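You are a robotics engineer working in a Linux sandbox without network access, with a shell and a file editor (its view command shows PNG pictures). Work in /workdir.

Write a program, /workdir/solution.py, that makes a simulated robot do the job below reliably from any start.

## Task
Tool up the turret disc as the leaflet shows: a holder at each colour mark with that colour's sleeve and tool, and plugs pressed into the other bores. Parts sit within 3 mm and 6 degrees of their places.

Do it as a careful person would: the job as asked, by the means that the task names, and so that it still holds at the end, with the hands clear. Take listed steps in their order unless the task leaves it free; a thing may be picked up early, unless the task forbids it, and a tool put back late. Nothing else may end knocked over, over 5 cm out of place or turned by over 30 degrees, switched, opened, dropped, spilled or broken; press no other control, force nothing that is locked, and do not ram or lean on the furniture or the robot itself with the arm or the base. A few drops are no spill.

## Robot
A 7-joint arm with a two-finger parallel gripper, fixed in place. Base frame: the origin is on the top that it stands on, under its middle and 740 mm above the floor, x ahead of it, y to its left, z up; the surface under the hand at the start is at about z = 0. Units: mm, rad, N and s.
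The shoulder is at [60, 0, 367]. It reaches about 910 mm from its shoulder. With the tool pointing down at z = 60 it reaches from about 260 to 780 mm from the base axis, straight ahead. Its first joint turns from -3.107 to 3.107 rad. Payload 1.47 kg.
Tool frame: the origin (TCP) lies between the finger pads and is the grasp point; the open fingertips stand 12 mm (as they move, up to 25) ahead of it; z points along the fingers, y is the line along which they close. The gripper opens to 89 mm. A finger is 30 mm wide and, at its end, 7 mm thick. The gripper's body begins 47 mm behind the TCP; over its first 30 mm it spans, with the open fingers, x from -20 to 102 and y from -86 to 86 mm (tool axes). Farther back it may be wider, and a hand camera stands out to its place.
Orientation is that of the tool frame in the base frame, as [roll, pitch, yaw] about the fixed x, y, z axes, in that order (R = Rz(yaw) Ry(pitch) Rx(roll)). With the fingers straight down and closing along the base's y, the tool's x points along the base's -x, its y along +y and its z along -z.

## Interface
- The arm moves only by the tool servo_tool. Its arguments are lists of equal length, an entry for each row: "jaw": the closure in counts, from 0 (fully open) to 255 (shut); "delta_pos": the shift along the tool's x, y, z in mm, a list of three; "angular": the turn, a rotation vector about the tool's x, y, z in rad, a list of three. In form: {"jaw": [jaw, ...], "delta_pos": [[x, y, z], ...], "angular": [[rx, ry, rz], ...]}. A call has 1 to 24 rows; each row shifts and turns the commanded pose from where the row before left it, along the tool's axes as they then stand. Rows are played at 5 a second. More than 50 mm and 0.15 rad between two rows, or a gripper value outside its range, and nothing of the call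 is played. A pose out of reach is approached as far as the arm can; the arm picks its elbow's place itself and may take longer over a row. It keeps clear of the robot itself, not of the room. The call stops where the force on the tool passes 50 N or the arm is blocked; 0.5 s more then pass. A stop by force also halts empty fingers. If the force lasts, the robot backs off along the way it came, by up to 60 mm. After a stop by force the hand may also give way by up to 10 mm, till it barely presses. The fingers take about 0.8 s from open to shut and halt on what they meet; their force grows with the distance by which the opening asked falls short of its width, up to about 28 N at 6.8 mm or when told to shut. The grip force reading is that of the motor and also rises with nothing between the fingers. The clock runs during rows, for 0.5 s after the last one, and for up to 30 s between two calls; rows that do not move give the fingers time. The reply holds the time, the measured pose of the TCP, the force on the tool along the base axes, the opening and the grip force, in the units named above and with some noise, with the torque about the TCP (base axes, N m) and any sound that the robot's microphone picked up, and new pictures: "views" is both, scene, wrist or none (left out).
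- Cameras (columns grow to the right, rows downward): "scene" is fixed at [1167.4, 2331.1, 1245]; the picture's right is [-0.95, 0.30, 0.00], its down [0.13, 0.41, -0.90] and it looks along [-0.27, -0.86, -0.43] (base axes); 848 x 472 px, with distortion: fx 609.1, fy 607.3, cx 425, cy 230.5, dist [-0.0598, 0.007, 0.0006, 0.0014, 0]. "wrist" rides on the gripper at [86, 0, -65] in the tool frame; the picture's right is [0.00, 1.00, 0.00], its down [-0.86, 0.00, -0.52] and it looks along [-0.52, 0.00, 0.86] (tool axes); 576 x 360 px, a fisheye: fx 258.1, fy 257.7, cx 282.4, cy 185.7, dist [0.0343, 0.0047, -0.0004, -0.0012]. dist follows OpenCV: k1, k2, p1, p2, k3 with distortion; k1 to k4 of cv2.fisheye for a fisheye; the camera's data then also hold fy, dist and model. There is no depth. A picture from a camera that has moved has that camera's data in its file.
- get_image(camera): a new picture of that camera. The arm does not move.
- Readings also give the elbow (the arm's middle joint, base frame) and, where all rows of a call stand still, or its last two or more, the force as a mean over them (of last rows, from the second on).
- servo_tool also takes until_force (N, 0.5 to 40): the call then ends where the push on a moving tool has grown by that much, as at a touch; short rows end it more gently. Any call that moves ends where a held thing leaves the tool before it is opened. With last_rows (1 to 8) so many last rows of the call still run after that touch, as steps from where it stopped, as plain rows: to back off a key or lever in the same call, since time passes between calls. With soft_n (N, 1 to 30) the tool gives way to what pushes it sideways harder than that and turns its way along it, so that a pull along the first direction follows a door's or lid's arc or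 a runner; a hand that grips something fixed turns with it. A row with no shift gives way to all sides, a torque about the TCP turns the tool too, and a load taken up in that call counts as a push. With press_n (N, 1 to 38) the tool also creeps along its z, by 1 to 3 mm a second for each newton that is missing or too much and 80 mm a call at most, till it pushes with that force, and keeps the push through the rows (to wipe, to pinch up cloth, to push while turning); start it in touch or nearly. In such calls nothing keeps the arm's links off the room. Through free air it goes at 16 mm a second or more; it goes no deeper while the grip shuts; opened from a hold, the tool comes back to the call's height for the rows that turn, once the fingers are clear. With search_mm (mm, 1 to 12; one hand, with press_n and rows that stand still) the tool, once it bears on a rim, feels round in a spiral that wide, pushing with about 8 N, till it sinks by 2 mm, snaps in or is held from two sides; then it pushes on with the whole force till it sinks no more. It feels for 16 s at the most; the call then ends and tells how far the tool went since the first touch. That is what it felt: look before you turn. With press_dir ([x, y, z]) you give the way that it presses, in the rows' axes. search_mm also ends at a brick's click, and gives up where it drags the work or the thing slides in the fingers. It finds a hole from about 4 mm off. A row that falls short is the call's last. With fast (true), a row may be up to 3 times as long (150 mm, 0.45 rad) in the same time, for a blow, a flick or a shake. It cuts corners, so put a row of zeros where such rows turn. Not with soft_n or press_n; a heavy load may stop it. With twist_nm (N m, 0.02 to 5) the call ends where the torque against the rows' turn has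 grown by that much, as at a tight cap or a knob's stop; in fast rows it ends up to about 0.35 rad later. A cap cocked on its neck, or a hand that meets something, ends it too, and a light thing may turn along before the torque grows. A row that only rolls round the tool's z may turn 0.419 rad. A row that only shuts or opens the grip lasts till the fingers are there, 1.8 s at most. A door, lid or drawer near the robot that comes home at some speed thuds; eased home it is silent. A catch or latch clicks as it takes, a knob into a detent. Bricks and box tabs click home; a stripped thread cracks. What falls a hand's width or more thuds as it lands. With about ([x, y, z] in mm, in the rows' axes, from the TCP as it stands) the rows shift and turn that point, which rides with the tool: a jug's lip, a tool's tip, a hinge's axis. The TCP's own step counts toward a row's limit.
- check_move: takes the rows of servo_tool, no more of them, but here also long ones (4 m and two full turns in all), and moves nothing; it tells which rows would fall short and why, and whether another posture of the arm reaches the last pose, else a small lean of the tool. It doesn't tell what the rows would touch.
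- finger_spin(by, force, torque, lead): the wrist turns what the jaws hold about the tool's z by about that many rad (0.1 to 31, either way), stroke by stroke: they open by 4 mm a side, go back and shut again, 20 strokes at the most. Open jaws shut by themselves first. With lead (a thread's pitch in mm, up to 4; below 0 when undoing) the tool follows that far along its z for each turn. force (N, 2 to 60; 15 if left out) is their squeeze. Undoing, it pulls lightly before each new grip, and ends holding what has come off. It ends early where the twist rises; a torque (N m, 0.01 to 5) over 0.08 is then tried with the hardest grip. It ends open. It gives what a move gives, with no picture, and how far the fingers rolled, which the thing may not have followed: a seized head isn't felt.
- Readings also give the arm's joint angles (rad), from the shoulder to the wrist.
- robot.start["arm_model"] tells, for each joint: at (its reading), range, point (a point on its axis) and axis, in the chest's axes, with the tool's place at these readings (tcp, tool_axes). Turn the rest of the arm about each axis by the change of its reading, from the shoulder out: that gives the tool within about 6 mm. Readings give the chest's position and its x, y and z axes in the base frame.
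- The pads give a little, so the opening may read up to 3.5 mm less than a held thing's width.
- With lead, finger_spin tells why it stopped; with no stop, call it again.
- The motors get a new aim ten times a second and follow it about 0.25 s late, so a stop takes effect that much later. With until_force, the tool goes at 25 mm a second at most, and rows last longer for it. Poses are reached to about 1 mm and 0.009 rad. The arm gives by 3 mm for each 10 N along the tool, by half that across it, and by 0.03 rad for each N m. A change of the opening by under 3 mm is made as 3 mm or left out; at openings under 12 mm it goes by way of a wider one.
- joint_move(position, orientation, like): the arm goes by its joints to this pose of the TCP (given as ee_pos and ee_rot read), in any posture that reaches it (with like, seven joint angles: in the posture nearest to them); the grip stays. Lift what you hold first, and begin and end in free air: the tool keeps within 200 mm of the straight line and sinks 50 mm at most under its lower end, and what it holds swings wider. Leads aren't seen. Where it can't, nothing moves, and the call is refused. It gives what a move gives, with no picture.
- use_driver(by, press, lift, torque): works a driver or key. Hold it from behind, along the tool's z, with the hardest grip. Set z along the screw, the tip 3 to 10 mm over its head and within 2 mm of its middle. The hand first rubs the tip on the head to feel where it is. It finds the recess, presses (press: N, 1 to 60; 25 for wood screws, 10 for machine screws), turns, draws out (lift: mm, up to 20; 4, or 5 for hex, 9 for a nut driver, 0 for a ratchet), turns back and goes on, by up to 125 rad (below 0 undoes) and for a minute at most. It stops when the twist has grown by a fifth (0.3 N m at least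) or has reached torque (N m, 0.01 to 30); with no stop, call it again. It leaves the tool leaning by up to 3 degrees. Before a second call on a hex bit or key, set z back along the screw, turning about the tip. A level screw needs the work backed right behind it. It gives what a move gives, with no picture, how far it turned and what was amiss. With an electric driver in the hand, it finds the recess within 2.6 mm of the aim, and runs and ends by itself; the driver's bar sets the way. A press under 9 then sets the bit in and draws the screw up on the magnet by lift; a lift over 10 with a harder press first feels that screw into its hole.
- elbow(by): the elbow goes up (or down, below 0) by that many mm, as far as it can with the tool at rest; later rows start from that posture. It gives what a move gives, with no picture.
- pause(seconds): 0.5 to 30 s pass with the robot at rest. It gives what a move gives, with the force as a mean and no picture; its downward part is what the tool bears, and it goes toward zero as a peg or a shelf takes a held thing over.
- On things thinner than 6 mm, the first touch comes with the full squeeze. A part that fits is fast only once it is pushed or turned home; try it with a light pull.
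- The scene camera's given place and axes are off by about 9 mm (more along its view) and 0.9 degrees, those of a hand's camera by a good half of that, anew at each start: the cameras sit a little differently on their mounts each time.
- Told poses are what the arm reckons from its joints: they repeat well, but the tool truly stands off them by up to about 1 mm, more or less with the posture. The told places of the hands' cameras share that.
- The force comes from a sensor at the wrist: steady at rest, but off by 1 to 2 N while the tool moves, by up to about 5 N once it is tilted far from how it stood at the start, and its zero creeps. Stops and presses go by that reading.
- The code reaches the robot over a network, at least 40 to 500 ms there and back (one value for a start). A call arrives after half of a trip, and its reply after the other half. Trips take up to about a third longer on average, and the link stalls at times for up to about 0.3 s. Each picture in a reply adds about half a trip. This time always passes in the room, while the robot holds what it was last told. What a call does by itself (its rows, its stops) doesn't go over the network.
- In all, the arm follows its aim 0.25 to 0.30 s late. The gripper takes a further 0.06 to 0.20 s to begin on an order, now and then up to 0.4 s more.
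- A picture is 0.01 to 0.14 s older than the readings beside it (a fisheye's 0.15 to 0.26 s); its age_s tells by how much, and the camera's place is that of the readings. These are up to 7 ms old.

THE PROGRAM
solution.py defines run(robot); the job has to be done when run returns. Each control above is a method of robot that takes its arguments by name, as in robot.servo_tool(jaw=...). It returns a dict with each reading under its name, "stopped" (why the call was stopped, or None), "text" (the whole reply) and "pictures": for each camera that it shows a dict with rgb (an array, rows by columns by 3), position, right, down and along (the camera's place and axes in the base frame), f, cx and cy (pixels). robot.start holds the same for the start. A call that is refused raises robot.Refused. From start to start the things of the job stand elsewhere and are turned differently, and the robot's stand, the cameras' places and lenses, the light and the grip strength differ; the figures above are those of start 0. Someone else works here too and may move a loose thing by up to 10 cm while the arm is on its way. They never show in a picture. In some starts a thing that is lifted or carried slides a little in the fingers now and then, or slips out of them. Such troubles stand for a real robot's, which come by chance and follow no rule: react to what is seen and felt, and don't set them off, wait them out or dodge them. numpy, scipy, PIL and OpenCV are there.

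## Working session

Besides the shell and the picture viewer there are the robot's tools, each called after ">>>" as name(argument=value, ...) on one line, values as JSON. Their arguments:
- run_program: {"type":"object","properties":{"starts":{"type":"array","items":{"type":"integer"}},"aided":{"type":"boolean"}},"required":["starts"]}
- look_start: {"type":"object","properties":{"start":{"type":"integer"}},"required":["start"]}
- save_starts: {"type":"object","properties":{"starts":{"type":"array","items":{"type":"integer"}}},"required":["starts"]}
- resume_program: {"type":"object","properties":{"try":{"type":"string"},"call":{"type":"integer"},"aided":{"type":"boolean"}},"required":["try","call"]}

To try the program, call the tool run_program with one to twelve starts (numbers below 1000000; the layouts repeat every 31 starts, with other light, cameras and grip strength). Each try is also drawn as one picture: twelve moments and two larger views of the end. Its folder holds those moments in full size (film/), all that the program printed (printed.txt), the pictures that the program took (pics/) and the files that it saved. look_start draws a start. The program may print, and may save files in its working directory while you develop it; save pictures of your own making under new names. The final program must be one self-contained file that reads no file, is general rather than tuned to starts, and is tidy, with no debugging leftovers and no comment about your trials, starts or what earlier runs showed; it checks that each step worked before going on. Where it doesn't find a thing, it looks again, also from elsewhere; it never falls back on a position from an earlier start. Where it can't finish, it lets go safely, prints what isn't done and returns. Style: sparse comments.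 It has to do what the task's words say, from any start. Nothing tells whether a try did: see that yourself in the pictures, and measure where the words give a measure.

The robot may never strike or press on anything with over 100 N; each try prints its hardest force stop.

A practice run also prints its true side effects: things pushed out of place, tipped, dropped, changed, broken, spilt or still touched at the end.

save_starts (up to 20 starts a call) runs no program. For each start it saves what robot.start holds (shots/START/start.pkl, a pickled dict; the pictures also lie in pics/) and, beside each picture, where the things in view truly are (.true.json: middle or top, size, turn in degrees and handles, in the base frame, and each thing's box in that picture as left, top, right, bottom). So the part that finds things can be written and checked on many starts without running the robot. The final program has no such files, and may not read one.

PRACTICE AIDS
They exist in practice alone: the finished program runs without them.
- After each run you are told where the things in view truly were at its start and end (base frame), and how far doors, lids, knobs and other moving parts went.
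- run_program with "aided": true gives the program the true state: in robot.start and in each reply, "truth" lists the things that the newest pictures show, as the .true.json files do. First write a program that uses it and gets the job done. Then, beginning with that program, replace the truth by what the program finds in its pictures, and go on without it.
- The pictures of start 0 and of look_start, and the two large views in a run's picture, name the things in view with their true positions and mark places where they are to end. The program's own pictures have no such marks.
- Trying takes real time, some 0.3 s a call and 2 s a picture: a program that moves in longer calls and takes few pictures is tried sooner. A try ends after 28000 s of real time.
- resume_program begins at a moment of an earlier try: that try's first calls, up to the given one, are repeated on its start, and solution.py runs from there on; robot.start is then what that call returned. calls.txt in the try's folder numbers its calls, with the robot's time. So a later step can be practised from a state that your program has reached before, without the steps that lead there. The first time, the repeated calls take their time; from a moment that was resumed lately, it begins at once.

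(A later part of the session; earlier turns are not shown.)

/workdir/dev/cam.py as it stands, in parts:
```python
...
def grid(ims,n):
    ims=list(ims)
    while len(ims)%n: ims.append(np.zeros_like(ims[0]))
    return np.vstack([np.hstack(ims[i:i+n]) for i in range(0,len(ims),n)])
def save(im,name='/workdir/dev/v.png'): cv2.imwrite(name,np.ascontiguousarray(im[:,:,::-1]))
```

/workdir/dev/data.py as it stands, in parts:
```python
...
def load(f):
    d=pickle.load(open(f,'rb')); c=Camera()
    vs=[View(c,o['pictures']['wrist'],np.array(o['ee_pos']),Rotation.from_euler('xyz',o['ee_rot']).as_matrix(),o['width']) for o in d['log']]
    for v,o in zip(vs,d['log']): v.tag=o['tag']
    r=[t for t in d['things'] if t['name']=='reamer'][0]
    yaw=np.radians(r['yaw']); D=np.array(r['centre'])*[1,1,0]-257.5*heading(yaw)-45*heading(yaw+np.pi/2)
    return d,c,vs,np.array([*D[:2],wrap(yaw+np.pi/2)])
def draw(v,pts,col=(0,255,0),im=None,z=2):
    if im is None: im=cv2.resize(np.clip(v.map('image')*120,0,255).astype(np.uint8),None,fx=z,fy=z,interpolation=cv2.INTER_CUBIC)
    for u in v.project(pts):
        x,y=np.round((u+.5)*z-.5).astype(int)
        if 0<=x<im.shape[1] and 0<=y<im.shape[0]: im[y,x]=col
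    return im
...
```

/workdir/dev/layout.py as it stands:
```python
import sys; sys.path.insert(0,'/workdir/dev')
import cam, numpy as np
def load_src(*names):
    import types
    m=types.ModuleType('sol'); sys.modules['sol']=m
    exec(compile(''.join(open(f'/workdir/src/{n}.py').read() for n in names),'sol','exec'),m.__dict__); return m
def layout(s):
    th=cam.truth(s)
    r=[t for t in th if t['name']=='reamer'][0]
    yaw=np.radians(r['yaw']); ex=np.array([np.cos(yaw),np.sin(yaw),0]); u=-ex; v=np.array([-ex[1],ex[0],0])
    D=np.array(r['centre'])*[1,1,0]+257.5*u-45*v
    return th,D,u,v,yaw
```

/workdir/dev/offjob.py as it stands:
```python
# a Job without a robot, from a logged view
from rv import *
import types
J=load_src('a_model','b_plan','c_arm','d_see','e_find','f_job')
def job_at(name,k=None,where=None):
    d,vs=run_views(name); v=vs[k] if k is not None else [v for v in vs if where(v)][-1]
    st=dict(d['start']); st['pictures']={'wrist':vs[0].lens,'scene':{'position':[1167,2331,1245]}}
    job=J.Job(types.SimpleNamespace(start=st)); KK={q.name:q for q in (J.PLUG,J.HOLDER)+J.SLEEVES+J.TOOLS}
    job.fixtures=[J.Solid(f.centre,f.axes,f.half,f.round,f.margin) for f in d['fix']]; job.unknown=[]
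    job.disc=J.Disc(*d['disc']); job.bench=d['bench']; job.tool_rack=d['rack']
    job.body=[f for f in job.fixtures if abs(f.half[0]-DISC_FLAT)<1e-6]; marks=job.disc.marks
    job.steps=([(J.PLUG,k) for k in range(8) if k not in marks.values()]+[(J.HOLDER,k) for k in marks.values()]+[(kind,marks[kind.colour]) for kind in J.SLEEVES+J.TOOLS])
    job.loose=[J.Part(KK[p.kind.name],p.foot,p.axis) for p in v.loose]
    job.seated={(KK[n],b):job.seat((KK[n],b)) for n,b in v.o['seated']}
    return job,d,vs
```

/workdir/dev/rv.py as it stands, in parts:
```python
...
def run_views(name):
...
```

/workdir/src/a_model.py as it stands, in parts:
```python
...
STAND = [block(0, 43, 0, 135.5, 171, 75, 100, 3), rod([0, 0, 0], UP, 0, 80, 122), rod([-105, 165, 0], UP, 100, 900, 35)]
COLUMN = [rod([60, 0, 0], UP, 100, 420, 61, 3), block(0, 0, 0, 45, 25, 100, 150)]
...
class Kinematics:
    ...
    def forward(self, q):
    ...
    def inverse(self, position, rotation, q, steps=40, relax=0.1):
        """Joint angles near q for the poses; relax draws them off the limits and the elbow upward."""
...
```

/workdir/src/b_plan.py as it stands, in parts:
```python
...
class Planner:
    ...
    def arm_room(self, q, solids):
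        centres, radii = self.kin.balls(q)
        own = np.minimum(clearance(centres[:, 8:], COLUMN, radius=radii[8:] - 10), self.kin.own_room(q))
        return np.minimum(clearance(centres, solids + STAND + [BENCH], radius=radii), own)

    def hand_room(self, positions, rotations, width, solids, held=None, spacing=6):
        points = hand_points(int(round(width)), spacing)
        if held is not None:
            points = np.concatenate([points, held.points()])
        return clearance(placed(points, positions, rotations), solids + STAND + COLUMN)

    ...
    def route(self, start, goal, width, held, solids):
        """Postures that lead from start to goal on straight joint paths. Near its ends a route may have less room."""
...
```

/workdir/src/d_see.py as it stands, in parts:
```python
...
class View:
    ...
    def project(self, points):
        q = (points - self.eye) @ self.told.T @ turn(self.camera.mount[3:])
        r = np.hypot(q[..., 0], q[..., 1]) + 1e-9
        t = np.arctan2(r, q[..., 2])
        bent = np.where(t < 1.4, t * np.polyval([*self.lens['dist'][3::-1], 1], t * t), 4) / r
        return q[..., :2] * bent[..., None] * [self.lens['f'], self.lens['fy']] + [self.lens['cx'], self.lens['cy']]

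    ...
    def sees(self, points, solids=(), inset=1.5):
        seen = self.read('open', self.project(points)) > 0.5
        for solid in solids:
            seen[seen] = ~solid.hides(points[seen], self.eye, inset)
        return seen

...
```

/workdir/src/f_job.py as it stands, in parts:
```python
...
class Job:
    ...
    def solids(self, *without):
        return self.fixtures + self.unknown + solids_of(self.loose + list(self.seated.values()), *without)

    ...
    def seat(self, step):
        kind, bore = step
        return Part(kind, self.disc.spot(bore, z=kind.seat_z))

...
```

View /workdir/runs/019_start137/film.png

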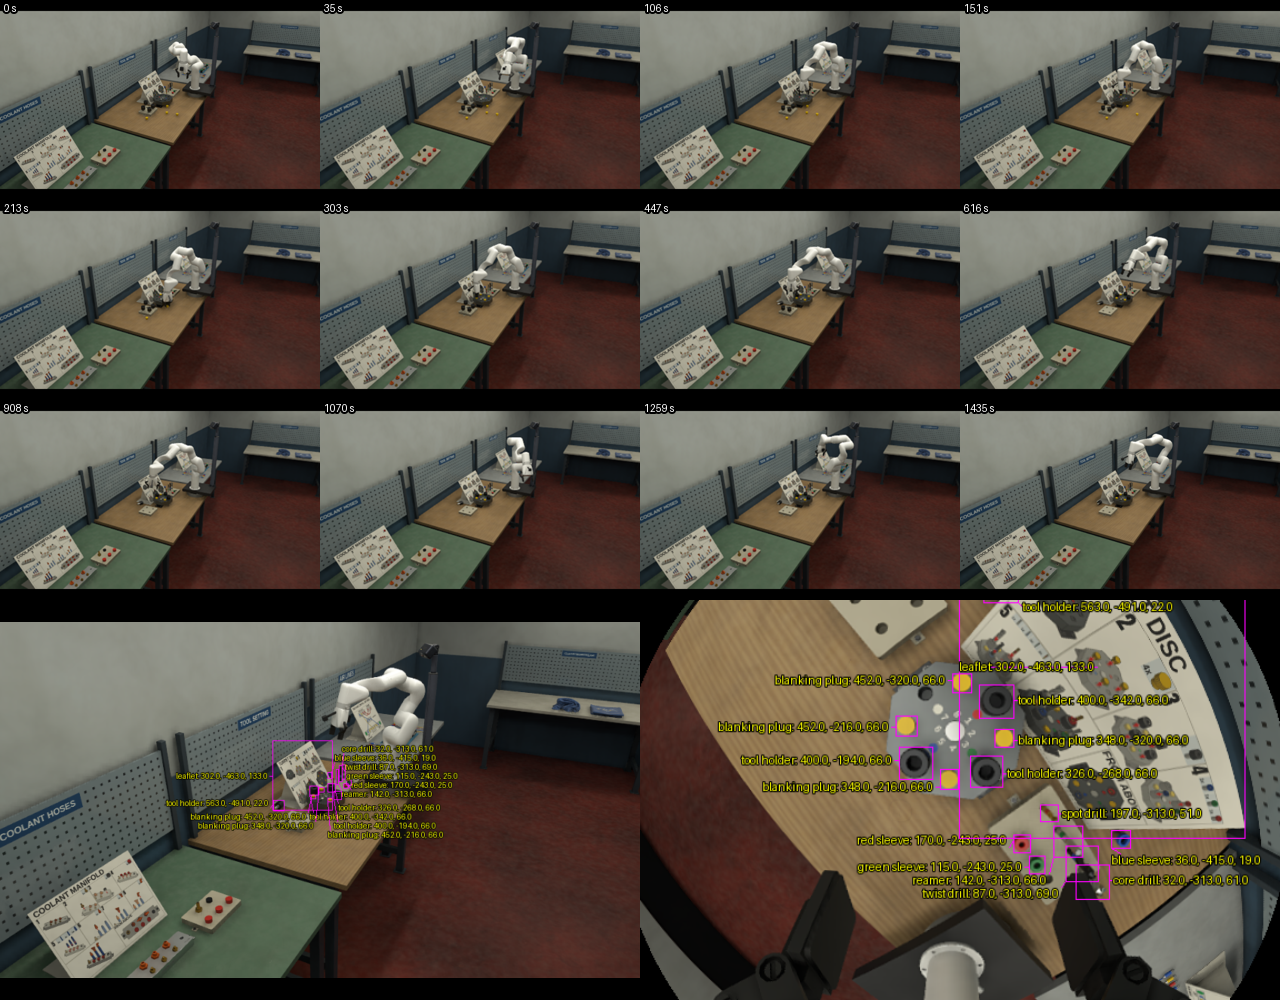

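```bash
cd /workdir && sed -n 1,17p runs/019_start137/log.txt | cut -c1-200; sed -n 96,132p runs/019_start137/log.txt | cut -c1-220; cat dev/rv.py dev/mv.py; cd dev; OMP_NUM_THREADS=1 python3 - <<'E'
import pickle,numpy as np
d=pickle.load(open('../runs/019_start137/views.pkl','rb'))
last=None
for k,v in enumerate(d['views']):
    t=[x for x in (v['truth'] or []) if 'holder' in x['name'] and x.get('middle',x.get('top'))[1]<-380 ]
    if k==0: print(v['truth'][0])
    s=[(np.round(x.get('middle')).tolist(),x.get('size')) for x in t]
    if s and s!=last: print(k,v['n'],s); last=s
E
```

```text
  40   73.4 loose 158s True 16 
        core drill f[  32.4 -312.1    6. ] a[0. 0. 1.] s0.65 
        twist drill f[  86.5 -311.4    6. ] a[0. 0. 1.] s0.67 
        reamer f[ 142.2 -311.8    6. ] a[0. 0. 1.] s0.87 
        spot drill f[ 197.1 -312.2    6. ] a[0. 0. 1.] s0.75 
        tool holder f[ 620.6 -280.2    6. ] a[0. 0. 1.] s0.77 
        tool holder f[ 570.9 -398.7    0. ] a[0. 0. 1.] s0.75 
        tool holder f[ 700.8 -280.8    6. ] a[0. 0. 1.] s0.73 
        tool holder f[ 700.7 -355.9    6. ] a[0. 0. 1.] s0.69 
        blanking plug f[ 618.7 -117.4    0. ] a[0. 0. 1.] s0.98 
        blanking plug f[603.2  -5.5   0. ] a[0. 0. 1.] s0.97 
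        blanking plug f[ 484.2 -171.7    0. ] a[0. 0. 1.] s0.96 
        blanking plug f[ 807.9 -253.5    0. ] a[0. 0. 1.] s0.94 
        blue sleeve f[  36.1 -414.2    0. ] a[0. 0. 1.] s0.83 
        green sleeve f[ 115.7 -242.2    6. ] a[0. 0. 1.] s0.92 
        red sleeve f[ 170.5 -242.2    6. ] a[0. 0. 1.] s0.96
  40   73.4 explored 309s [ 399.8 -267.4   -1.6] [-0.5 -3.  -4.8] [ 0.3  0.1 -0.5]
 155  307.6 == STEP tool holder 0
 155  307.6 pick tool holder f[ 620.6 -280.2    6. ] a[0. 0. 1.] s0.77 
        held tool holder f[ 0.   0.  70.5] a[ 0.  0. -1.] s0.00 short 0.0 cost 0.5 
        pick yaw -25 tz [ 0.  0. -1.] w 58 lift 26 c 0.4 q [-0.5  0.9 -0.   1.5  0.   0.8 -0. ] out [0. 0. 1.] away [0. 0. 1.] 
        put  yaw -5 tz [ 0.  0. -1.] w 58 lift 44 c 0.2 q [-0.8  0.4 -0.   2.2 -0.   0.5 -0.7] out [0. 0. 1.] away [0. 0. 1.]
 158  312.4   refit v36 tool holder [-0.8 -0.   0. ] ang 0.0 0.71
 161  317.2   refit v37 tool holder [-0.  -0.1  0. ] ang 0.0 0.63
 167  327.6   held v38 dfoot [ 0.8 -0.6 -0. ] dhead [ 0.1 -0.7 -0. ] ang 0.7 0.69 w 43.5 0s
 167  327.6   drift v38 [ 0.1  0.  -0.1]
 169  331.9   held v39 dfoot [ 0.4 -0.   0.1] dhead [ 0.1 -0.   0.2] ang 0.4 0.63 w 43.5 0s
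 169  331.9   drift v39 [ 0.2  0.1 -0. ]
 171  337.4     stop: stopped in row 18: the force on the tool changed by as much as was asked; the commanded pose now lies on the r [] [ 399.6 -342.2  101.5] F [ 0.   0.4 -3. ] w 43.5
 171  337.4   inserted foot [ 0.2 -0.1  0.2] F [ 0.   0.4 -3. ]
 174  343.0   drift v40 [ 0.   0.  -0.2]
 174  343.0   seen proud -2.1 v40 0.64
 174  343.0 fit done 63s
 174  343.0 == STEP tool holder 2
 174  343.0 pick tool holder f[ 570.9 -398.7    0. ] a[0. 0. 1.] s0.75 
        held tool holder f[ 0.   0.  70.5] a[ 0.  0. -1.] s0.00 short 0.0 cost 0.6 
        pick yaw -20 tz [ 0.  0. -1.] w 58 lift 30 c 0.4 q [-0.7  1.  -0.   1.4  0.   0.8 -0.3] out [0. 0. 1.] away [0. 0. 1.] 
        put  yaw -85 tz [ 0.  0. -1.] w 58 lift 44 c 0.2 q [-0.8  0.2 -0.   2.6 -0.   0.3  0.7] out [0. 0. 1.] away [0. 0. 1.]
 179  350.5   refit v41 tool holder [-0.6  0.6  0. ] ang 0.0 0.00
 179  350.5   !! pick the tool holder is not where it was
 179  350.5   !! fit the tool holder is not where it was
 179  350.5 SURVEY
 216  414.2 review 5
 216  414.2 loose 47s True 15 
        core drill f[  32.4 -312.1    6. ] a[0. 0. 1.] s0.66 
        twist drill f[  86.9 -311.4    6. ] a[0. 0. 1.] s0.67 
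        reamer f[ 142.3 -311.9    6. ] a[0. 0. 1.] s0.86 
        spot drill f[ 197.  -312.1    6. ] a[0. 0. 1.] s0.73 
        tool holder f[ 701.  -280.7    6. ] a[0. 0. 1.] s0.74 
        tool holder f[ 700.6 -356.6    6. ] a[0. 0. 1.] s0.70 
        tool holder f[ 546.6 -468.9   72.6] a[ 0.083 -0.144 -0.986] s0.56 
        blue sleeve f[  36.2 -414.1    0. ] a[0. 0. 1.] s0.84 
        green sleeve f[ 115.8 -242.3    6. ] a[0. 0. 1.] s0.92 
        red sleeve f[ 170.7 -242.4    6. ] a[0. 0. 1.] s0.99
from data import *
def run_views(name):
    d=pickle.load(open(glob.glob(f'/workdir/runs/{name}/views.pkl')[0],'rb')); c=Camera(); c.mount,c.gain=d['mount'],d['gain']
    vs=[]
    for k,o in enumerate(d['views']):
        v=View(c,o['pic'],o['position'],o['rotation'],o['width']); v.o=o; v.number=k; vs.append(v)
        v.held=o['held'] and Part(K[o['held'][0]],*o['held'][1:])
        v.loose=[Part(K[n],f,a) for n,f,a in o['loose']]
        if d['disc']: v.seated={(K[n],b):Part(K[n],Disc(*d['disc']).spot(b,z=K[n].seat_z)) for n,b in o['seated']}
    d['fix']=[Solid(*f) for f in d['fixtures']]
    if d['disc']:
        k=[i for i,f in enumerate(d['fix']) if abs(f.half[0]-DISC_FLAT)<1e-6]
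        if k: d['fix'][k[0]:k[0]+9]=disc_solids(*d['disc'][0])
    return d,vs
def overlay(v,parts=None,z=2,crop=None):
    if parts is None: parts=v.loose+list(getattr(v,'seated',{}).values())+([v.held.moved(v.position,v.rotation)] if v.held else [])
    pts=np.concatenate([part_outline(p,v.eye)[0] for p in parts]) if parts else np.zeros((0,3))
    im=draw(v,pts[v.sees(pts)] if len(pts) else pts,z=z)
    if crop: im=im[crop[1]*z:crop[3]*z,crop[0]*z:crop[2]*z].copy()
    cv2.putText(im,str(v.number),(5,20),0,.7,(255,255,0),2); return im
if __name__=='__main__':
    d,vs=run_views(sys.argv[1]); a=sys.argv[2:]
    if a[0]=='c': cam.save(cam.grid([overlay(vs[int(k)],z=2,crop=(150,70,420,360)) for k in a[1:]],3))
    else: cam.save(cam.grid([overlay(vs[int(k)],z=1) for k in a],3))
# mv.py [c] run:view ...
from rv import *
a=sys.argv[1:]; crop=a[0]=='c'; a=a[crop:]; cache={}; ims=[]
for t in a:
    r,k=t.split(':')
    if r not in cache: cache[r]=run_views(r if '_' in r else '*_start'+r)[1]
    v=cache[r][int(k)]
    ims.append(overlay(v,z=2,crop=(150,70,420,360)) if crop else overlay(v,z=1))
cam.save(cam.grid(ims,3))Traceback (most recent call last):
  File "<stdin>", line 5, in <module>
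TypeError: 'NoneType' object is not subscriptable
```

```bash
cd /workdir/dev; cat data.py | head -40; OMP_NUM_THREADS=1 python3 - <<'E'
import pickle,numpy as np
d=pickle.load(open('../runs/019_start137/views.pkl','rb'))
print([k for k,v in enumerate(d['views']) if v['truth']][:20], len(d['views']))
print(d['start'].keys())
print(d['start'].get('truth')[:2])
E
ls ../runs/019_start137 ../runs/019_start137/pics | head -20
```

```text
from layout import *
import glob,pickle,cv2,time,os
S=load_src('a_model','b_plan','c_arm','d_see',*(['e_find'] if os.path.exists('/workdir/src/e_find.py') else [])); globals().update({k:v for k,v in vars(S).items() if not k.startswith('__')})
K={k.name:k for k in (PLUG,HOLDER)+SLEEVES+TOOLS}
np.set_printoptions(suppress=True,linewidth=220,precision=2)
FILES=sorted(glob.glob('/workdir/runs/01[01]_*/survey.pkl'))
def load(f):
    d=pickle.load(open(f,'rb')); c=Camera()
    vs=[View(c,o['pictures']['wrist'],np.array(o['ee_pos']),Rotation.from_euler('xyz',o['ee_rot']).as_matrix(),o['width']) for o in d['log']]
    for v,o in zip(vs,d['log']): v.tag=o['tag']
    r=[t for t in d['things'] if t['name']=='reamer'][0]
    yaw=np.radians(r['yaw']); D=np.array(r['centre'])*[1,1,0]-257.5*heading(yaw)-45*heading(yaw+np.pi/2)
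    return d,c,vs,np.array([*D[:2],wrap(yaw+np.pi/2)])
def draw(v,pts,col=(0,255,0),im=None,z=2):
    if im is None: im=cv2.resize(np.clip(v.map('image')*120,0,255).astype(np.uint8),None,fx=z,fy=z,interpolation=cv2.INTER_CUBIC)
    for u in v.project(pts):
        x,y=np.round((u+.5)*z-.5).astype(int)
        if 0<=x<im.shape[1] and 0<=y<im.shape[0]: im[y,x]=col
    return im
def true_leaflet(d):
    t=[t for t in d['things'] if t['name']=='leaflet'][0]; ly=np.radians(t['yaw'])+np.pi/2
    return np.array([*(np.array(t['centre'])-96*heading(ly))[:2],wrap(ly)])
def calibrated(f):
    d,c,vs,D=load(f); c.balance(vs[:3])
    d1=calibrate(c,[v for v in vs if v.tag!='close']); m1=c.mount.copy()
    disc=calibrate(c,vs)
    return d,c,vs,D,disc,(m1,d1.pose)
def fixed(f):
    d,c,vs,D=load(f); m,g,pose,marks,bench,lf,R=pickle.load(open(f.replace('survey','fix'),'rb'))
    c.mount,c.gain=m,g; disc=Disc(pose,marks)
    sol=disc_solids(*disc.pose)+STAND+COLUMN+leaflet_solids(*lf)+rack_solids(*R[0],TOOL_RACK)+rack_solids(*R[1],HOLDER_RACK)
    return d,c,vs,D,disc,bench,lf,R,sol
def report(parts,things):
    out=[]
    for p in parts:
        ts=[t for t in things if t['name']==p.kind.name]
        mid=p.at(p.kind.length/2)
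        if not ts: out.append('%s ? %.2f'%(p.kind.name,p.score)); continue
        t=min(ts,key=lambda t:np.linalg.norm(mid-t['centre']))
        out.append('%s %.2f %s t%.0f/%d'%(p.kind.name[:6],p.score,(mid-t['centre']).round(1),np.degrees(np.arccos(p.axis[2])),t['tilt']))
[0, 1, 2, 3, 4, 5, 6, 7, 8, 9, 10, 11, 12, 13, 14, 15, 16, 17, 18, 19] 194
dict_keys(['stopped', 'text', 'time', 'ee_pos', 'ee_rot', 'contact_force', 'moment', 'width', 'grasp_force', 'joint angles', 'elbow', 'chest position', 'chest axes', 'truth', 'arm_model'])
[{'name': 'tool holder', 'centre': [700.0, -281.0, 42.0], 'size': [44.0, 44.0, 72.0], 'yaw': 180.0, 'tilt': 0, 'foot_top_z': [6.0, 78.0]}, {'name': 'red sleeve', 'centre': [170.0, -243.0, 25.0], 'size': [28.0, 28.0, 38.0], 'yaw': 180.0, 'tilt': 0, 'foot_top_z': [6.0, 44.0]}]
../runs/019_start137:
calls.txt
film
film.png
log.txt
pics
printed.txt
solution.py
views.pkl

../runs/019_start137/pics:
000_scene.json
000_scene.png
000_wrist.json
000_wrist.png
002_wrist.json
002_wrist.png
010_wrist.json
010_wrist.png
012_wrist.json
```

```bash
cd /workdir/dev; cat > tr.py <<'E'
# tr.py RUN name : changes in the true pose of the named parts
import pickle,sys,numpy as np
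d=pickle.load(open('../runs/%s/views.pkl'%sys.argv[1],'rb')); seen=[]
for k,v in enumerate(d['views']):
    for x in v['truth'] or []:
        if sys.argv[2] in x['name'] and not any(np.abs(np.array(x['centre'])-s).max()<2 for s in seen):
            seen.append(np.array(x['centre'])); print(k,v['n'],x['name'],x['centre'],x['yaw'],x['tilt'],x.get('foot_top_z'))
E
python3 tr.py 019_start137 holder | awk '$6<-380 || $7+0<-380'; OMP_NUM_THREADS=1 python3 mv.py 019_start137:{41,46,47,50,51,67,99,131,147}
```

```text
0 2 tool holder [700.0, -281.0, 42.0] 180.0 0 [6.0, 78.0]
0 2 tool holder [620.0, -281.0, 42.0] 180.0 0 [6.0, 78.0]
0 2 tool holder [700.0, -356.0, 42.0] 180.0 0 [6.0, 78.0]
38 167 tool holder [401.0, -341.0, 161.0] -161.0 2 [124.0, 198.0]
39 169 tool holder [401.0, -342.0, 109.0] -161.0 1 [73.0, 146.0]
40 174 tool holder [400.0, -342.0, 66.0] -161.0 0 [30.0, 102.0]
59 230 tool holder [326.0, -267.0, 161.0] 141.0 0 [125.0, 197.0]
60 232 tool holder [326.0, -268.0, 110.0] 141.0 1 [73.0, 146.0]
61 239 tool holder [326.0, -268.0, 66.0] 141.0 0 [30.0, 102.0]
64 254 tool holder [400.0, -193.0, 161.0] -155.0 1 [125.0, 198.0]
65 256 tool holder [400.0, -194.0, 111.0] -155.0 1 [74.0, 147.0]
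66 263 tool holder [400.0, -194.0, 66.0] -155.0 0 [30.0, 102.0]
```

View /workdir/dev/v.png

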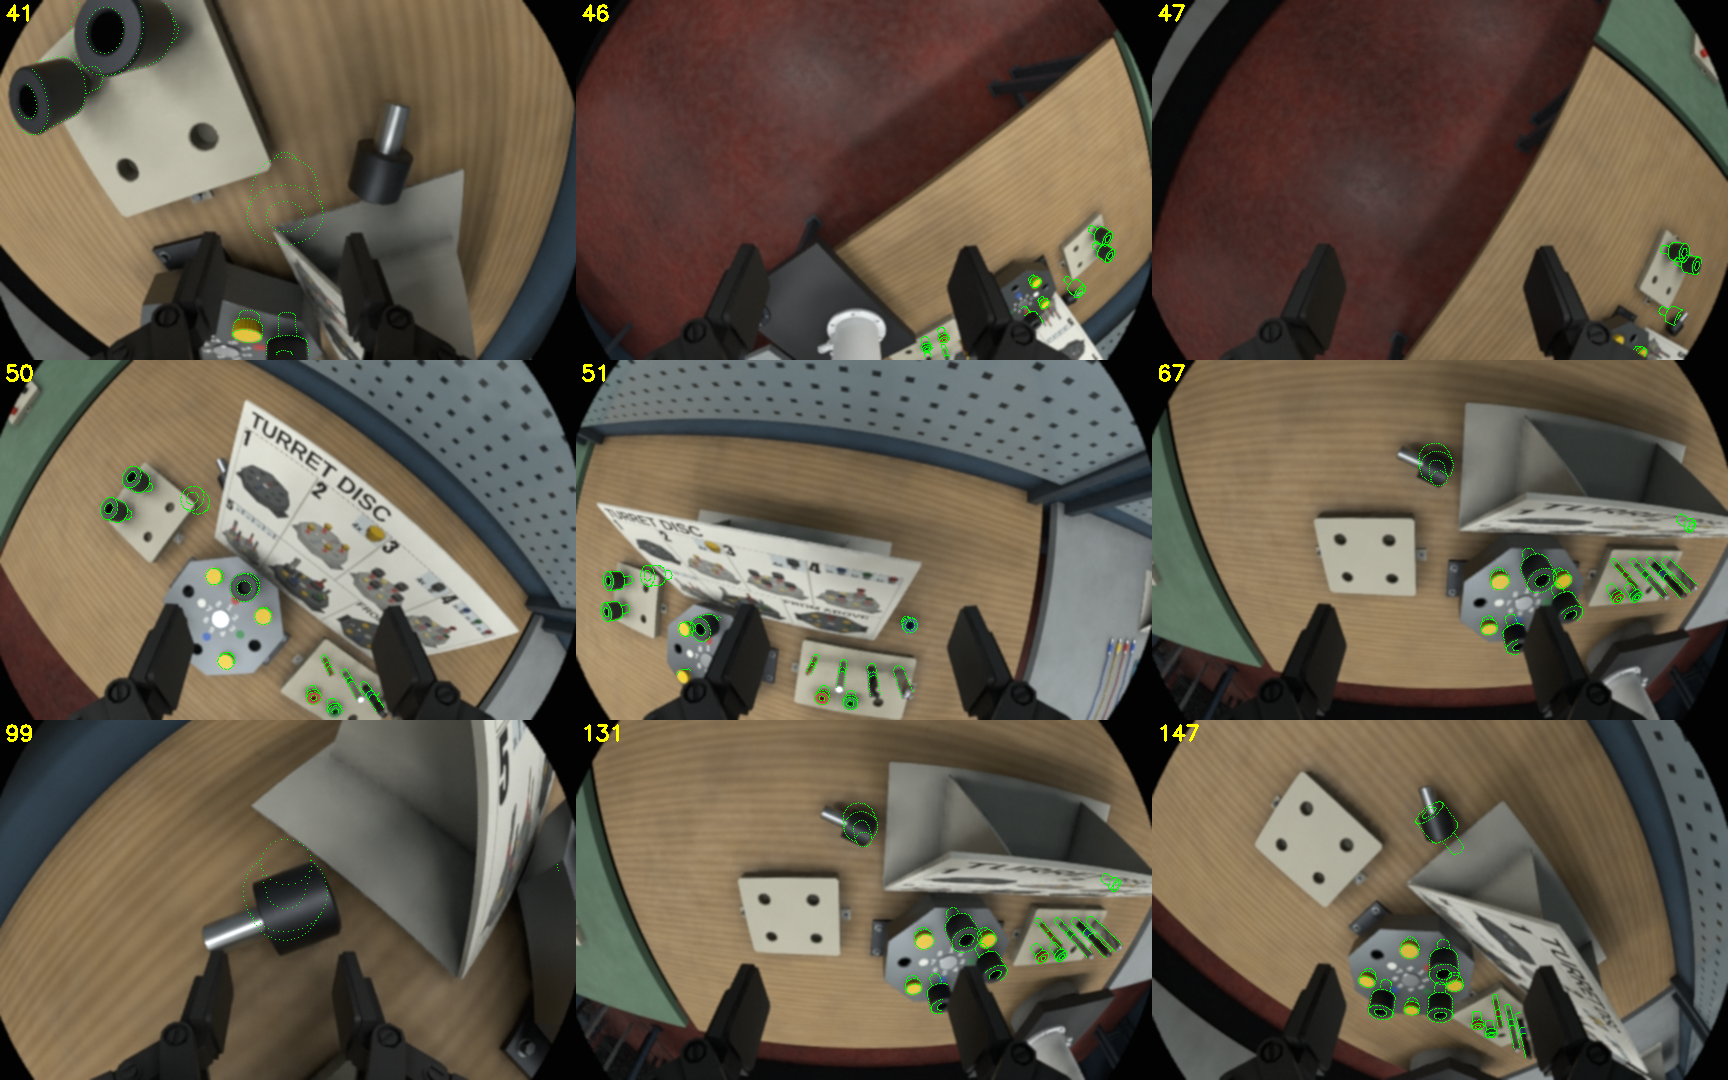

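```bash
cd /workdir/dev; python3 tr.py 019_start137 holder | grep -E "\[5[0-9][0-9]"; python3 - <<'E'
import pickle,numpy as np
d=pickle.load(open('../runs/019_start137/views.pkl','rb'))
for k,v in enumerate(d['views'][:45]):
    print(k,v['n'],[ (x['centre'],x['tilt']) for x in v['truth'] or [] if 'holder' in x['name'] and 500<x['centre'][0]<600], np.round(v['position']))
E
sed -n 18,60p ../runs/019_start137/log.txt | cut -c1-200 | grep -v -E "refit|held v|drift"; grep -n -i -E "heard|thud" ../runs/019_start137/log.txt | cut -c1-200| head; head -5 ../runs/019_start137/calls.txt
```

```text
0 2 tool holder [571.0, -398.0, 36.0] 171.0 0 [0.0, 72.0]
41 179 tool holder [568.0, -476.0, 22.0] -115.0 90 [-4.0, 48.0]
148 532 tool holder [563.0, -491.0, 22.0] 89.0 90 [-4.0, 47.0]
0 2 [([571.0, -398.0, 36.0], 0)] [426. -23. 400.]
1 8 [([571.0, -398.0, 36.0], 0)] [-168. -292.  420.]
2 10 [([571.0, -398.0, 36.0], 0)] [ 105. -368.  420.]
3 13 [([571.0, -398.0, 36.0], 0)] [ 352. -228.  420.]
4 16 [([571.0, -398.0, 36.0], 0)] [427.  45. 420.]
5 18 [([571.0, -398.0, 36.0], 0)] [287. 292. 420.]
6 20 [([571.0, -398.0, 36.0], 0)] [467. 255. 390.]
7 22 [([571.0, -398.0, 36.0], 0)] [539.  33. 390.]
8 24 [([571.0, -398.0, 36.0], 0)] [ 498. -196.  390.]
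9 26 [([571.0, -398.0, 36.0], 0)] [ 356. -378.  390.]
10 28 [([571.0, -398.0, 36.0], 0)] [ 144. -472.  390.]
11 30 [([571.0, -398.0, 36.0], 0)] [ -88. -457.  390.]
12 33 [([571.0, -398.0, 36.0], 0)] [ 415. -266.  190.]
13 35 [([571.0, -398.0, 36.0], 0)] [ 398. -253.  190.]
14 38 [([571.0, -398.0, 36.0], 0)] [ 385. -269.  190.]
15 40 [([571.0, -398.0, 36.0], 0)] [ 402. -282.  190.]
16 45 [([571.0, -398.0, 36.0], 0)] [ 619. -117.   91.]
17 48 [([571.0, -398.0, 36.0], 0)] [ 618. -117.   40.]
18 54 [([571.0, -398.0, 36.0], 0)] [ 347. -320.  165.]
19 56 [([571.0, -398.0, 36.0], 0)] [ 347. -320.  114.]
20 68 [([571.0, -398.0, 36.0], 0)] [ 348. -320.  143.]
21 72 [([571.0, -398.0, 36.0], 0)] [603.  -6.  92.]
22 75 [([571.0, -398.0, 36.0], 0)] [603.  -6.  39.]
23 81 [([571.0, -398.0, 36.0], 0)] [ 347. -215.  165.]
24 83 [([571.0, -398.0, 36.0], 0)] [ 347. -216.  113.]
25 96 [([571.0, -398.0, 36.0], 0)] [ 347. -215.  145.]
26 100 [([571.0, -398.0, 36.0], 0)] [ 491. -164.   90.]
27 103 [([571.0, -398.0, 36.0], 0)] [ 484. -172.   40.]
28 109 [([571.0, -398.0, 36.0], 0)] [ 452. -215.  166.]
29 111 [([571.0, -398.0, 36.0], 0)] [ 452. -215.  113.]
30 124 [([571.0, -398.0, 36.0], 0)] [ 452. -216.  142.]
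31 130 [([571.0, -398.0, 36.0], 0)] [ 802. -251.   90.]
32 133 [([571.0, -398.0, 36.0], 0)] [ 801. -251.   39.]
33 141 [([571.0, -398.0, 36.0], 0)] [ 448. -316.  164.]
34 143 [([571.0, -398.0, 36.0], 0)] [ 446. -315.  113.]
35 155 [([571.0, -398.0, 36.0], 0)] [ 452. -319.  141.]
36 158 [([571.0, -398.0, 36.0], 0)] [ 621. -280.  128.]
37 161 [([571.0, -398.0, 36.0], 0)] [ 620. -279.   77.]
38 167 [([571.0, -398.0, 36.0], 0)] [ 400. -341.  196.]
39 169 [([571.0, -398.0, 36.0], 0)] [ 400. -342.  145.]
40 174 [([571.0, -398.0, 36.0], 0)] [ 400. -342.  153.]
41 179 [([568.0, -476.0, 22.0], 90)] [ 571. -399.  123.]
42 184 [([568.0, -476.0, 22.0], 90)] [-169. -291.  420.]
43 186 [([568.0, -476.0, 22.0], 90)] [ 104. -368.  420.]
44 189 [([568.0, -476.0, 22.0], 90)] [ 351. -228.  420.]
  40   73.4 == STEP blanking plug 1
  40   73.4 pick blanking plug f[ 618.7 -117.4    0. ] a[0. 0. 1.] s0.98 
        held blanking plug f[ 0.   0.  39.4] a[ 0.  0. -1.] s0.00 short 0.0 cost 0.6 
        pick yaw -10 tz [ 0.  0. -1.] w 42 lift 6 c 0.1 q [-0.2  0.8 -0.   1.8  0.   0.6 -0. ] out [0. 0. 1.] away [0. 0. 1.] 
        put  yaw -50 tz [ 0.  0. -1.] w 42 lift 20 c 0.3 q [-0.8  0.3 -0.   2.4 -0.   0.4  0. ] out [0. 0. 1.] away [0. 0. 1.]
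  59  135.9     stop: stopped in row 7: the force on the tool changed by as much as was asked; the commanded pose now lies on the ro [] [ 346.9 -320.2   99.4] F [ 0.5 -0.5 -1.2] w 27.9
  60  137.6     press (18, 5) {} [ 347.6 -321.1   94.1] F [-2.9  3.1 12.4]
  60  137.6   inserted foot [ 0.7 -0.7  0.3] F [-2.9  3.1 12.4]
  65  149.3     stop: stopped in row 14: the force on the tool changed by as much as was asked; the commanded pose now lies on the r [] [ 346.8 -318.8  101.9] F [ 0.5 -0.2  0.7] w 0.0
  66  151.2     press (28, 6) {} [ 347.  -319.1  101.7] F [-7.4  9.3 24.5]
  67  153.0   pressed, proud -0.7
  68  154.1   seen proud -0.6 v20 1.07
  68  154.1 fit done 102s
  68  154.1 == STEP blanking plug 3
  68  154.1 pick blanking plug f[603.2  -5.5   0. ] a[0. 0. 1.] s0.97 
        held blanking plug f[ 0.   0.  39.4] a[ 0.  0. -1.] s0.00 short 0.0 cost 0.6 
        pick yaw -0 tz [ 0.  0. -1.] w 42 lift 6 c 0.1 q [-0.   0.7 -0.   1.9  0.   0.5 -0. ] out [0. 0. 1.] away [0. 0. 1.] 
        put  yaw -35 tz [ 0.  0. -1.] w 42 lift 20 c 0.3 q [-0.6  0.2 -0.   2.6 -0.   0.3 -0. ] out [0. 0. 1.] away [0. 0. 1.]
  87  185.0     stop: stopped in row 8: the force on the tool changed by as much as was asked; the commanded pose now lies on the ro [] [ 347.5 -216.1   98.3] F [ 0.8 -0.2 -2.1] w 27.6
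  88  186.7     press (18, 5) {} [ 347.4 -216.3   93.6] F [-3.5  1.9 13.2]
  88  186.7   inserted foot [ 0.4 -0.2  0.5] F [-3.5  1.9 13.2]
  93  198.4     stop: stopped in row 14: the force on the tool changed by as much as was asked; the commanded pose now lies on the r [] [ 347.5 -214.5  102.1] F [0.2 0.1 0.3] w 0.0
  94  200.3     press (28, 6) {} [ 347.7 -214.6  101.8] F [-7.7  5.8 24.6]
  95  202.2   pressed, proud -0.6
  96  203.2   seen proud -0.1 v25 1.08
  96  203.2 fit done 72s
  96  203.2 == STEP blanking plug 5
  96  203.2 pick blanking plug f[ 484.2 -171.7    0. ] a[0. 0. 1.] s0.96 
        held blanking plug f[ 0.   0.  39.4] a[ 0.  0. -1.] s0.00 short 0.0 cost 1.2 
1 1.0 s servo_tool
2 2.1 s servo_tool
3 4.5 s joint_move
4 6.2 s joint_move
5 8.0 s joint_move
```

```bash
cd /workdir/dev; sed -n 172,181p ../runs/019_start137/calls.txt; ls ../runs/019_start137/film; OMP_NUM_THREADS=1 python3 - <<'E'
from offjob import *
job,d,vs=job_at('019_start137',40)
kin=job.arm.kin
q0=kin.inverse(vs[40].position,vs[40].rotation,np.array([[-0.8,0.3,0,2.2,0,0.5,-0.7]]),30,0)[0][0]
q1=kin.inverse(vs[41].position,vs[41].rotation,np.array([[-0.7,1.,0,1.4,0,0.8,-0.3]]),30,0)[0][0]
job.seated[(J.HOLDER,0)]=job.seat((J.HOLDER,0))
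r=job.planner.route(q0,q1,58,None,job.solids())
print(q0,r)
h=[p for p in job.loose if abs(p.foot[0]-571)<3][0]
a=q0
for b in r:
    q=np.linspace(a,b,8); P,R=kin.forward(q)[:2]
    for p,rm,ar in zip(P,job.planner.hand_room(P,R,58,h.solids()),job.planner.arm_room(q,h.solids())): print(p,round(rm),round(ar))
    a=b
E
for r in 018_start32 018_start37 019_start134 019_start142; do echo $r; python3 tr.py $r "" | awk '$1>0' | grep -v -E ", (66|93|1[0-9][0-9]|9[0-9]|8[0-9]|7[0-9])\.0\] " | head -8; done
```

```text
172 339.1 s servo_tool
173 341.9 s servo_tool
174 343.0 s servo_tool
175 345.0 s joint_move
176 346.4 s joint_move
177 348.1 s joint_move
178 349.4 s servo_tool
179 350.5 s servo_tool
180 352.1 s joint_move
181 354.6 s joint_move
00_0s.png
01_35s.png
02_106s.png
03_151s.png
04_213s.png
05_303s.png
06_447s.png
07_616s.png
08_908s.png
09_1070s.png
10_1259s.png
11_1435s.png
[-0.78  0.32 -0.    2.17 -0.02  0.66 -0.68] [[-0.68  0.61  0.01  1.67 -0.01  0.87 -0.31]
 [-0.67  0.78  0.01  1.37 -0.01  0.99 -0.31]
 [-0.67  0.85  0.01  1.38 -0.01  0.91 -0.31]]
[ 400.1 -342.3  152.9] 30 30
[ 419.18 -348.62  155.63] 30 30
[ 438.22 -354.    158.16] 30 30
[ 457.16 -358.44  160.5 ] 30 30
[ 475.95 -361.95  162.66] 30 30
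[ 494.52 -364.55  164.62] 30 30
[ 512.82 -366.23  166.4 ] 30 30
[ 530.79 -367.03  168.  ] 30 30
[ 530.79 -367.03  168.  ] 30 30
[ 537.15 -371.98  168.23] 30 30
[ 543.33 -376.78  168.38] 30 30
[ 549.31 -381.44  168.45] 30 30
[ 555.1  -385.96  168.45] 30 30
[ 560.7  -390.33  168.37] 30 30
[ 566.1  -394.54  168.22] 30 30
[ 571.3 -398.6  168. ] 30 30
[ 571.3 -398.6  168. ] 30 30
[ 571.47 -398.74  161.56] 30 30
[ 571.58 -398.83  155.13] 30 30
[ 571.64 -398.87  148.7 ] 30 30
[ 571.64 -398.87  142.27] 30 30
[ 571.58 -398.83  135.84] 30 30
[ 571.47 -398.74  129.42] 30 30
[ 571.3 -398.6  123. ] 30 30
018_start32
22 76 blanking plug [347.0, -144.0, 12.0] -34.0 0 [0.0, 24.0]
90 367 core drill [324.0, -268.0, 217.0] -80.0 1 [162.0, 273.0]
95 393 twist drill [249.0, -194.0, 235.0] -90.0 0 [172.0, 297.0]
100 415 reamer [175.0, -267.0, 232.0] -160.0 1 [172.0, 292.0]
105 435 spot drill [250.0, -342.0, 216.0] -150.0 0 [171.0, 260.0]
018_start37
51 214 tool holder [720.0, -463.0, 22.0] 98.0 90 [-8.0, 52.0]
90 373 core drill [424.0, -219.0, 217.0] -65.0 0 [162.0, 272.0]
95 395 twist drill [349.0, -144.0, 236.0] -110.0 1 [173.0, 298.0]
100 418 reamer [276.0, -218.0, 232.0] -140.0 0 [172.0, 292.0]
105 440 spot drill [349.0, -292.0, 216.0] -155.0 0 [172.0, 261.0]
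019_start134
31 129 blanking plug [771.0, -184.0, 12.0] 122.0 0 [0.0, 24.0]
89 381 core drill [424.0, -219.0, 218.0] -65.0 0 [163.0, 273.0]
94 403 twist drill [349.0, -145.0, 234.0] -110.0 0 [171.0, 297.0]
99 426 reamer [275.0, -218.0, 231.0] -140.0 0 [171.0, 291.0]
104 447 spot drill [350.0, -293.0, 217.0] -155.0 0 [172.0, 261.0]
019_start142
16 47 blanking plug [454.0, -143.0, 12.0] -89.0 0 [0.0, 24.0]
89 366 core drill [425.0, -269.0, 216.0] -70.0 0 [161.0, 271.0]
94 390 twist drill [349.0, -195.0, 234.0] -120.0 1 [172.0, 297.0]
99 413 reamer [275.0, -268.0, 232.0] -145.0 0 [172.0, 292.0]
104 435 spot drill [350.0, -342.0, 216.0] -155.0 0 [171.0, 260.0]
```

```bash
cd /workdir && awk '/STEP green sleeve/{n++} n>=1' runs/019_start136/log.txt | grep -v -E "^ +(core|twist|reamer|spot|blue|red) " | cut -c1-230 | head -70; cd dev; python3 tr.py 019_start136 "green"
```

```text
 273  565.1 == STEP green sleeve 2
 273  565.1 pick green sleeve f[  64.5 -193.6    6. ] a[0. 0. 1.] s0.92 
        held green sleeve f[-2.3  0.  54.3] a[ 0.07   0.    -0.998] s0.00 short 0.5 cost 3.5 
        pick yaw -130 tz [-0.  -0.1 -1. ] w 35 lift 26 c 2.7 q [-1.2  0.3 -0.1  2.8  2.7 -0.1 -1.7] out [0. 0. 1.] away [0. 0. 1.] 
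        put  yaw -45 tz [ 0. -0. -1.] w 35 lift 35 c 0.5 q [-0.8 -0.1 -0.   2.9  0.   0.3 -0. ] out [0. 0. 1.] away [0. 0. 1.]
 280  577.6   refit v66 green sleeve [-0.8 -0.7  0. ] ang 0.0 0.77
 283  582.6   refit v67 green sleeve [0.1 0.2 0. ] ang 0.0 0.70
 286  588.5     stop: stopped in row 8: the held thing left the tool; the commanded pose is now the measured one [] [  65.1 -193.3  121.6] F [ 0.4 -0.1 -0.2] w 0.0
 286  588.5   !! pick the green sleeve is not in the fingers
 286  588.5   !! fit the green sleeve is not in the fingers
 286  588.5 SURVEY
 325  658.5 review 9
 325  658.5 loose 40s False 15 
 350  738.4 loose 47s False 23 
 350  738.4 == STEP green sleeve 2
 350  738.4   !! fit no green sleeve is to be seen
 350  738.4 SURVEY
 387  832.6 review 9
 387  832.6 loose 44s True 15 
        green sleeve f[  94.4 -220.    33.5] a[-0.05   0.989  0.142] s0.71 
 387  832.6 == STEP green sleeve 2
 387  832.6   !! fit the green sleeve cannot be reached where it is
 387  832.6 SURVEY
 423  925.4 review 9
 423  925.4 loose 44s False 15 
 448 1005.2 loose 51s False 23 
 448 1005.2 == STEP green sleeve 2
 448 1005.2   !! fit no green sleeve is to be seen
 448 1005.2 SURVEY
 485 1100.6 review 9
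 485 1100.6 loose 38s False 15 
 510 1180.2 loose 44s False 23 
 510 1180.2 == STEP green sleeve 2
 510 1180.2   !! fit no green sleeve is to be seen
 510 1180.2 SURVEY
 547 1276.1 review 9
 547 1276.1 loose 39s False 15 
 572 1355.8 loose 47s False 23 
 572 1355.8 == STEP green sleeve 2
 572 1355.8   !! fit no green sleeve is to be seen
 572 1355.8 SURVEY
 609 1451.5 review 9
 609 1451.5 loose 38s False 15 
 634 1531.3 loose 43s False 23 
 634 1531.3 == STEP green sleeve 2
 634 1531.3   !! fit no green sleeve is to be seen
 634 1531.3 SURVEY
 671 1626.4 review 9
 671 1626.4 loose 46s True 15 
        green sleeve f[978.9  56.2   8.8] a[0.622 0.015 0.783] s0.49 
 671 1626.4 == STEP green sleeve 2
 671 1626.4   !! fit the green sleeve cannot be reached where it is
 671 1626.4 SURVEY
 707 1719.3 review 9
 707 1719.3 loose 44s False 15 
 733 1800.4 loose 44s False 23 
 736 1834.9 END 3497s
0 2 green sleeve [65.0, -193.0, 25.0] 180.0 0 [6.0, 44.0]
68 293 green sleeve [93.0, -201.0, 36.0] -162.0 84 [16.0, 56.0]
```

```bash
cd /workdir/dev; OMP_NUM_THREADS=1 python3 - <<'E'
from rv import *
d,vs=run_views('019_start136')
spot=np.array([93,-201,36.])
ims=[]
for v in vs[66:92]:
    u=v.project(spot[None])[0]
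    if v.sees(spot[None],d['fix']+STAND+COLUMN)[0] or v.number<68:
        x,y=int(u[0]),int(u[1]); im=draw(v,np.zeros((0,3)),z=3)
        im=cv2.copyMakeBorder(im,180,180,180,180,0)[y*3:y*3+360,x*3:x*3+360].copy(); cv2.putText(im,'%d d%.0f'%(v.number,np.linalg.norm(v.eye-spot)),(5,20),0,.7,(255,255,0),2); ims.append(im)
cam.save(cam.grid(ims,5))
E
```

```text
(no output)
```

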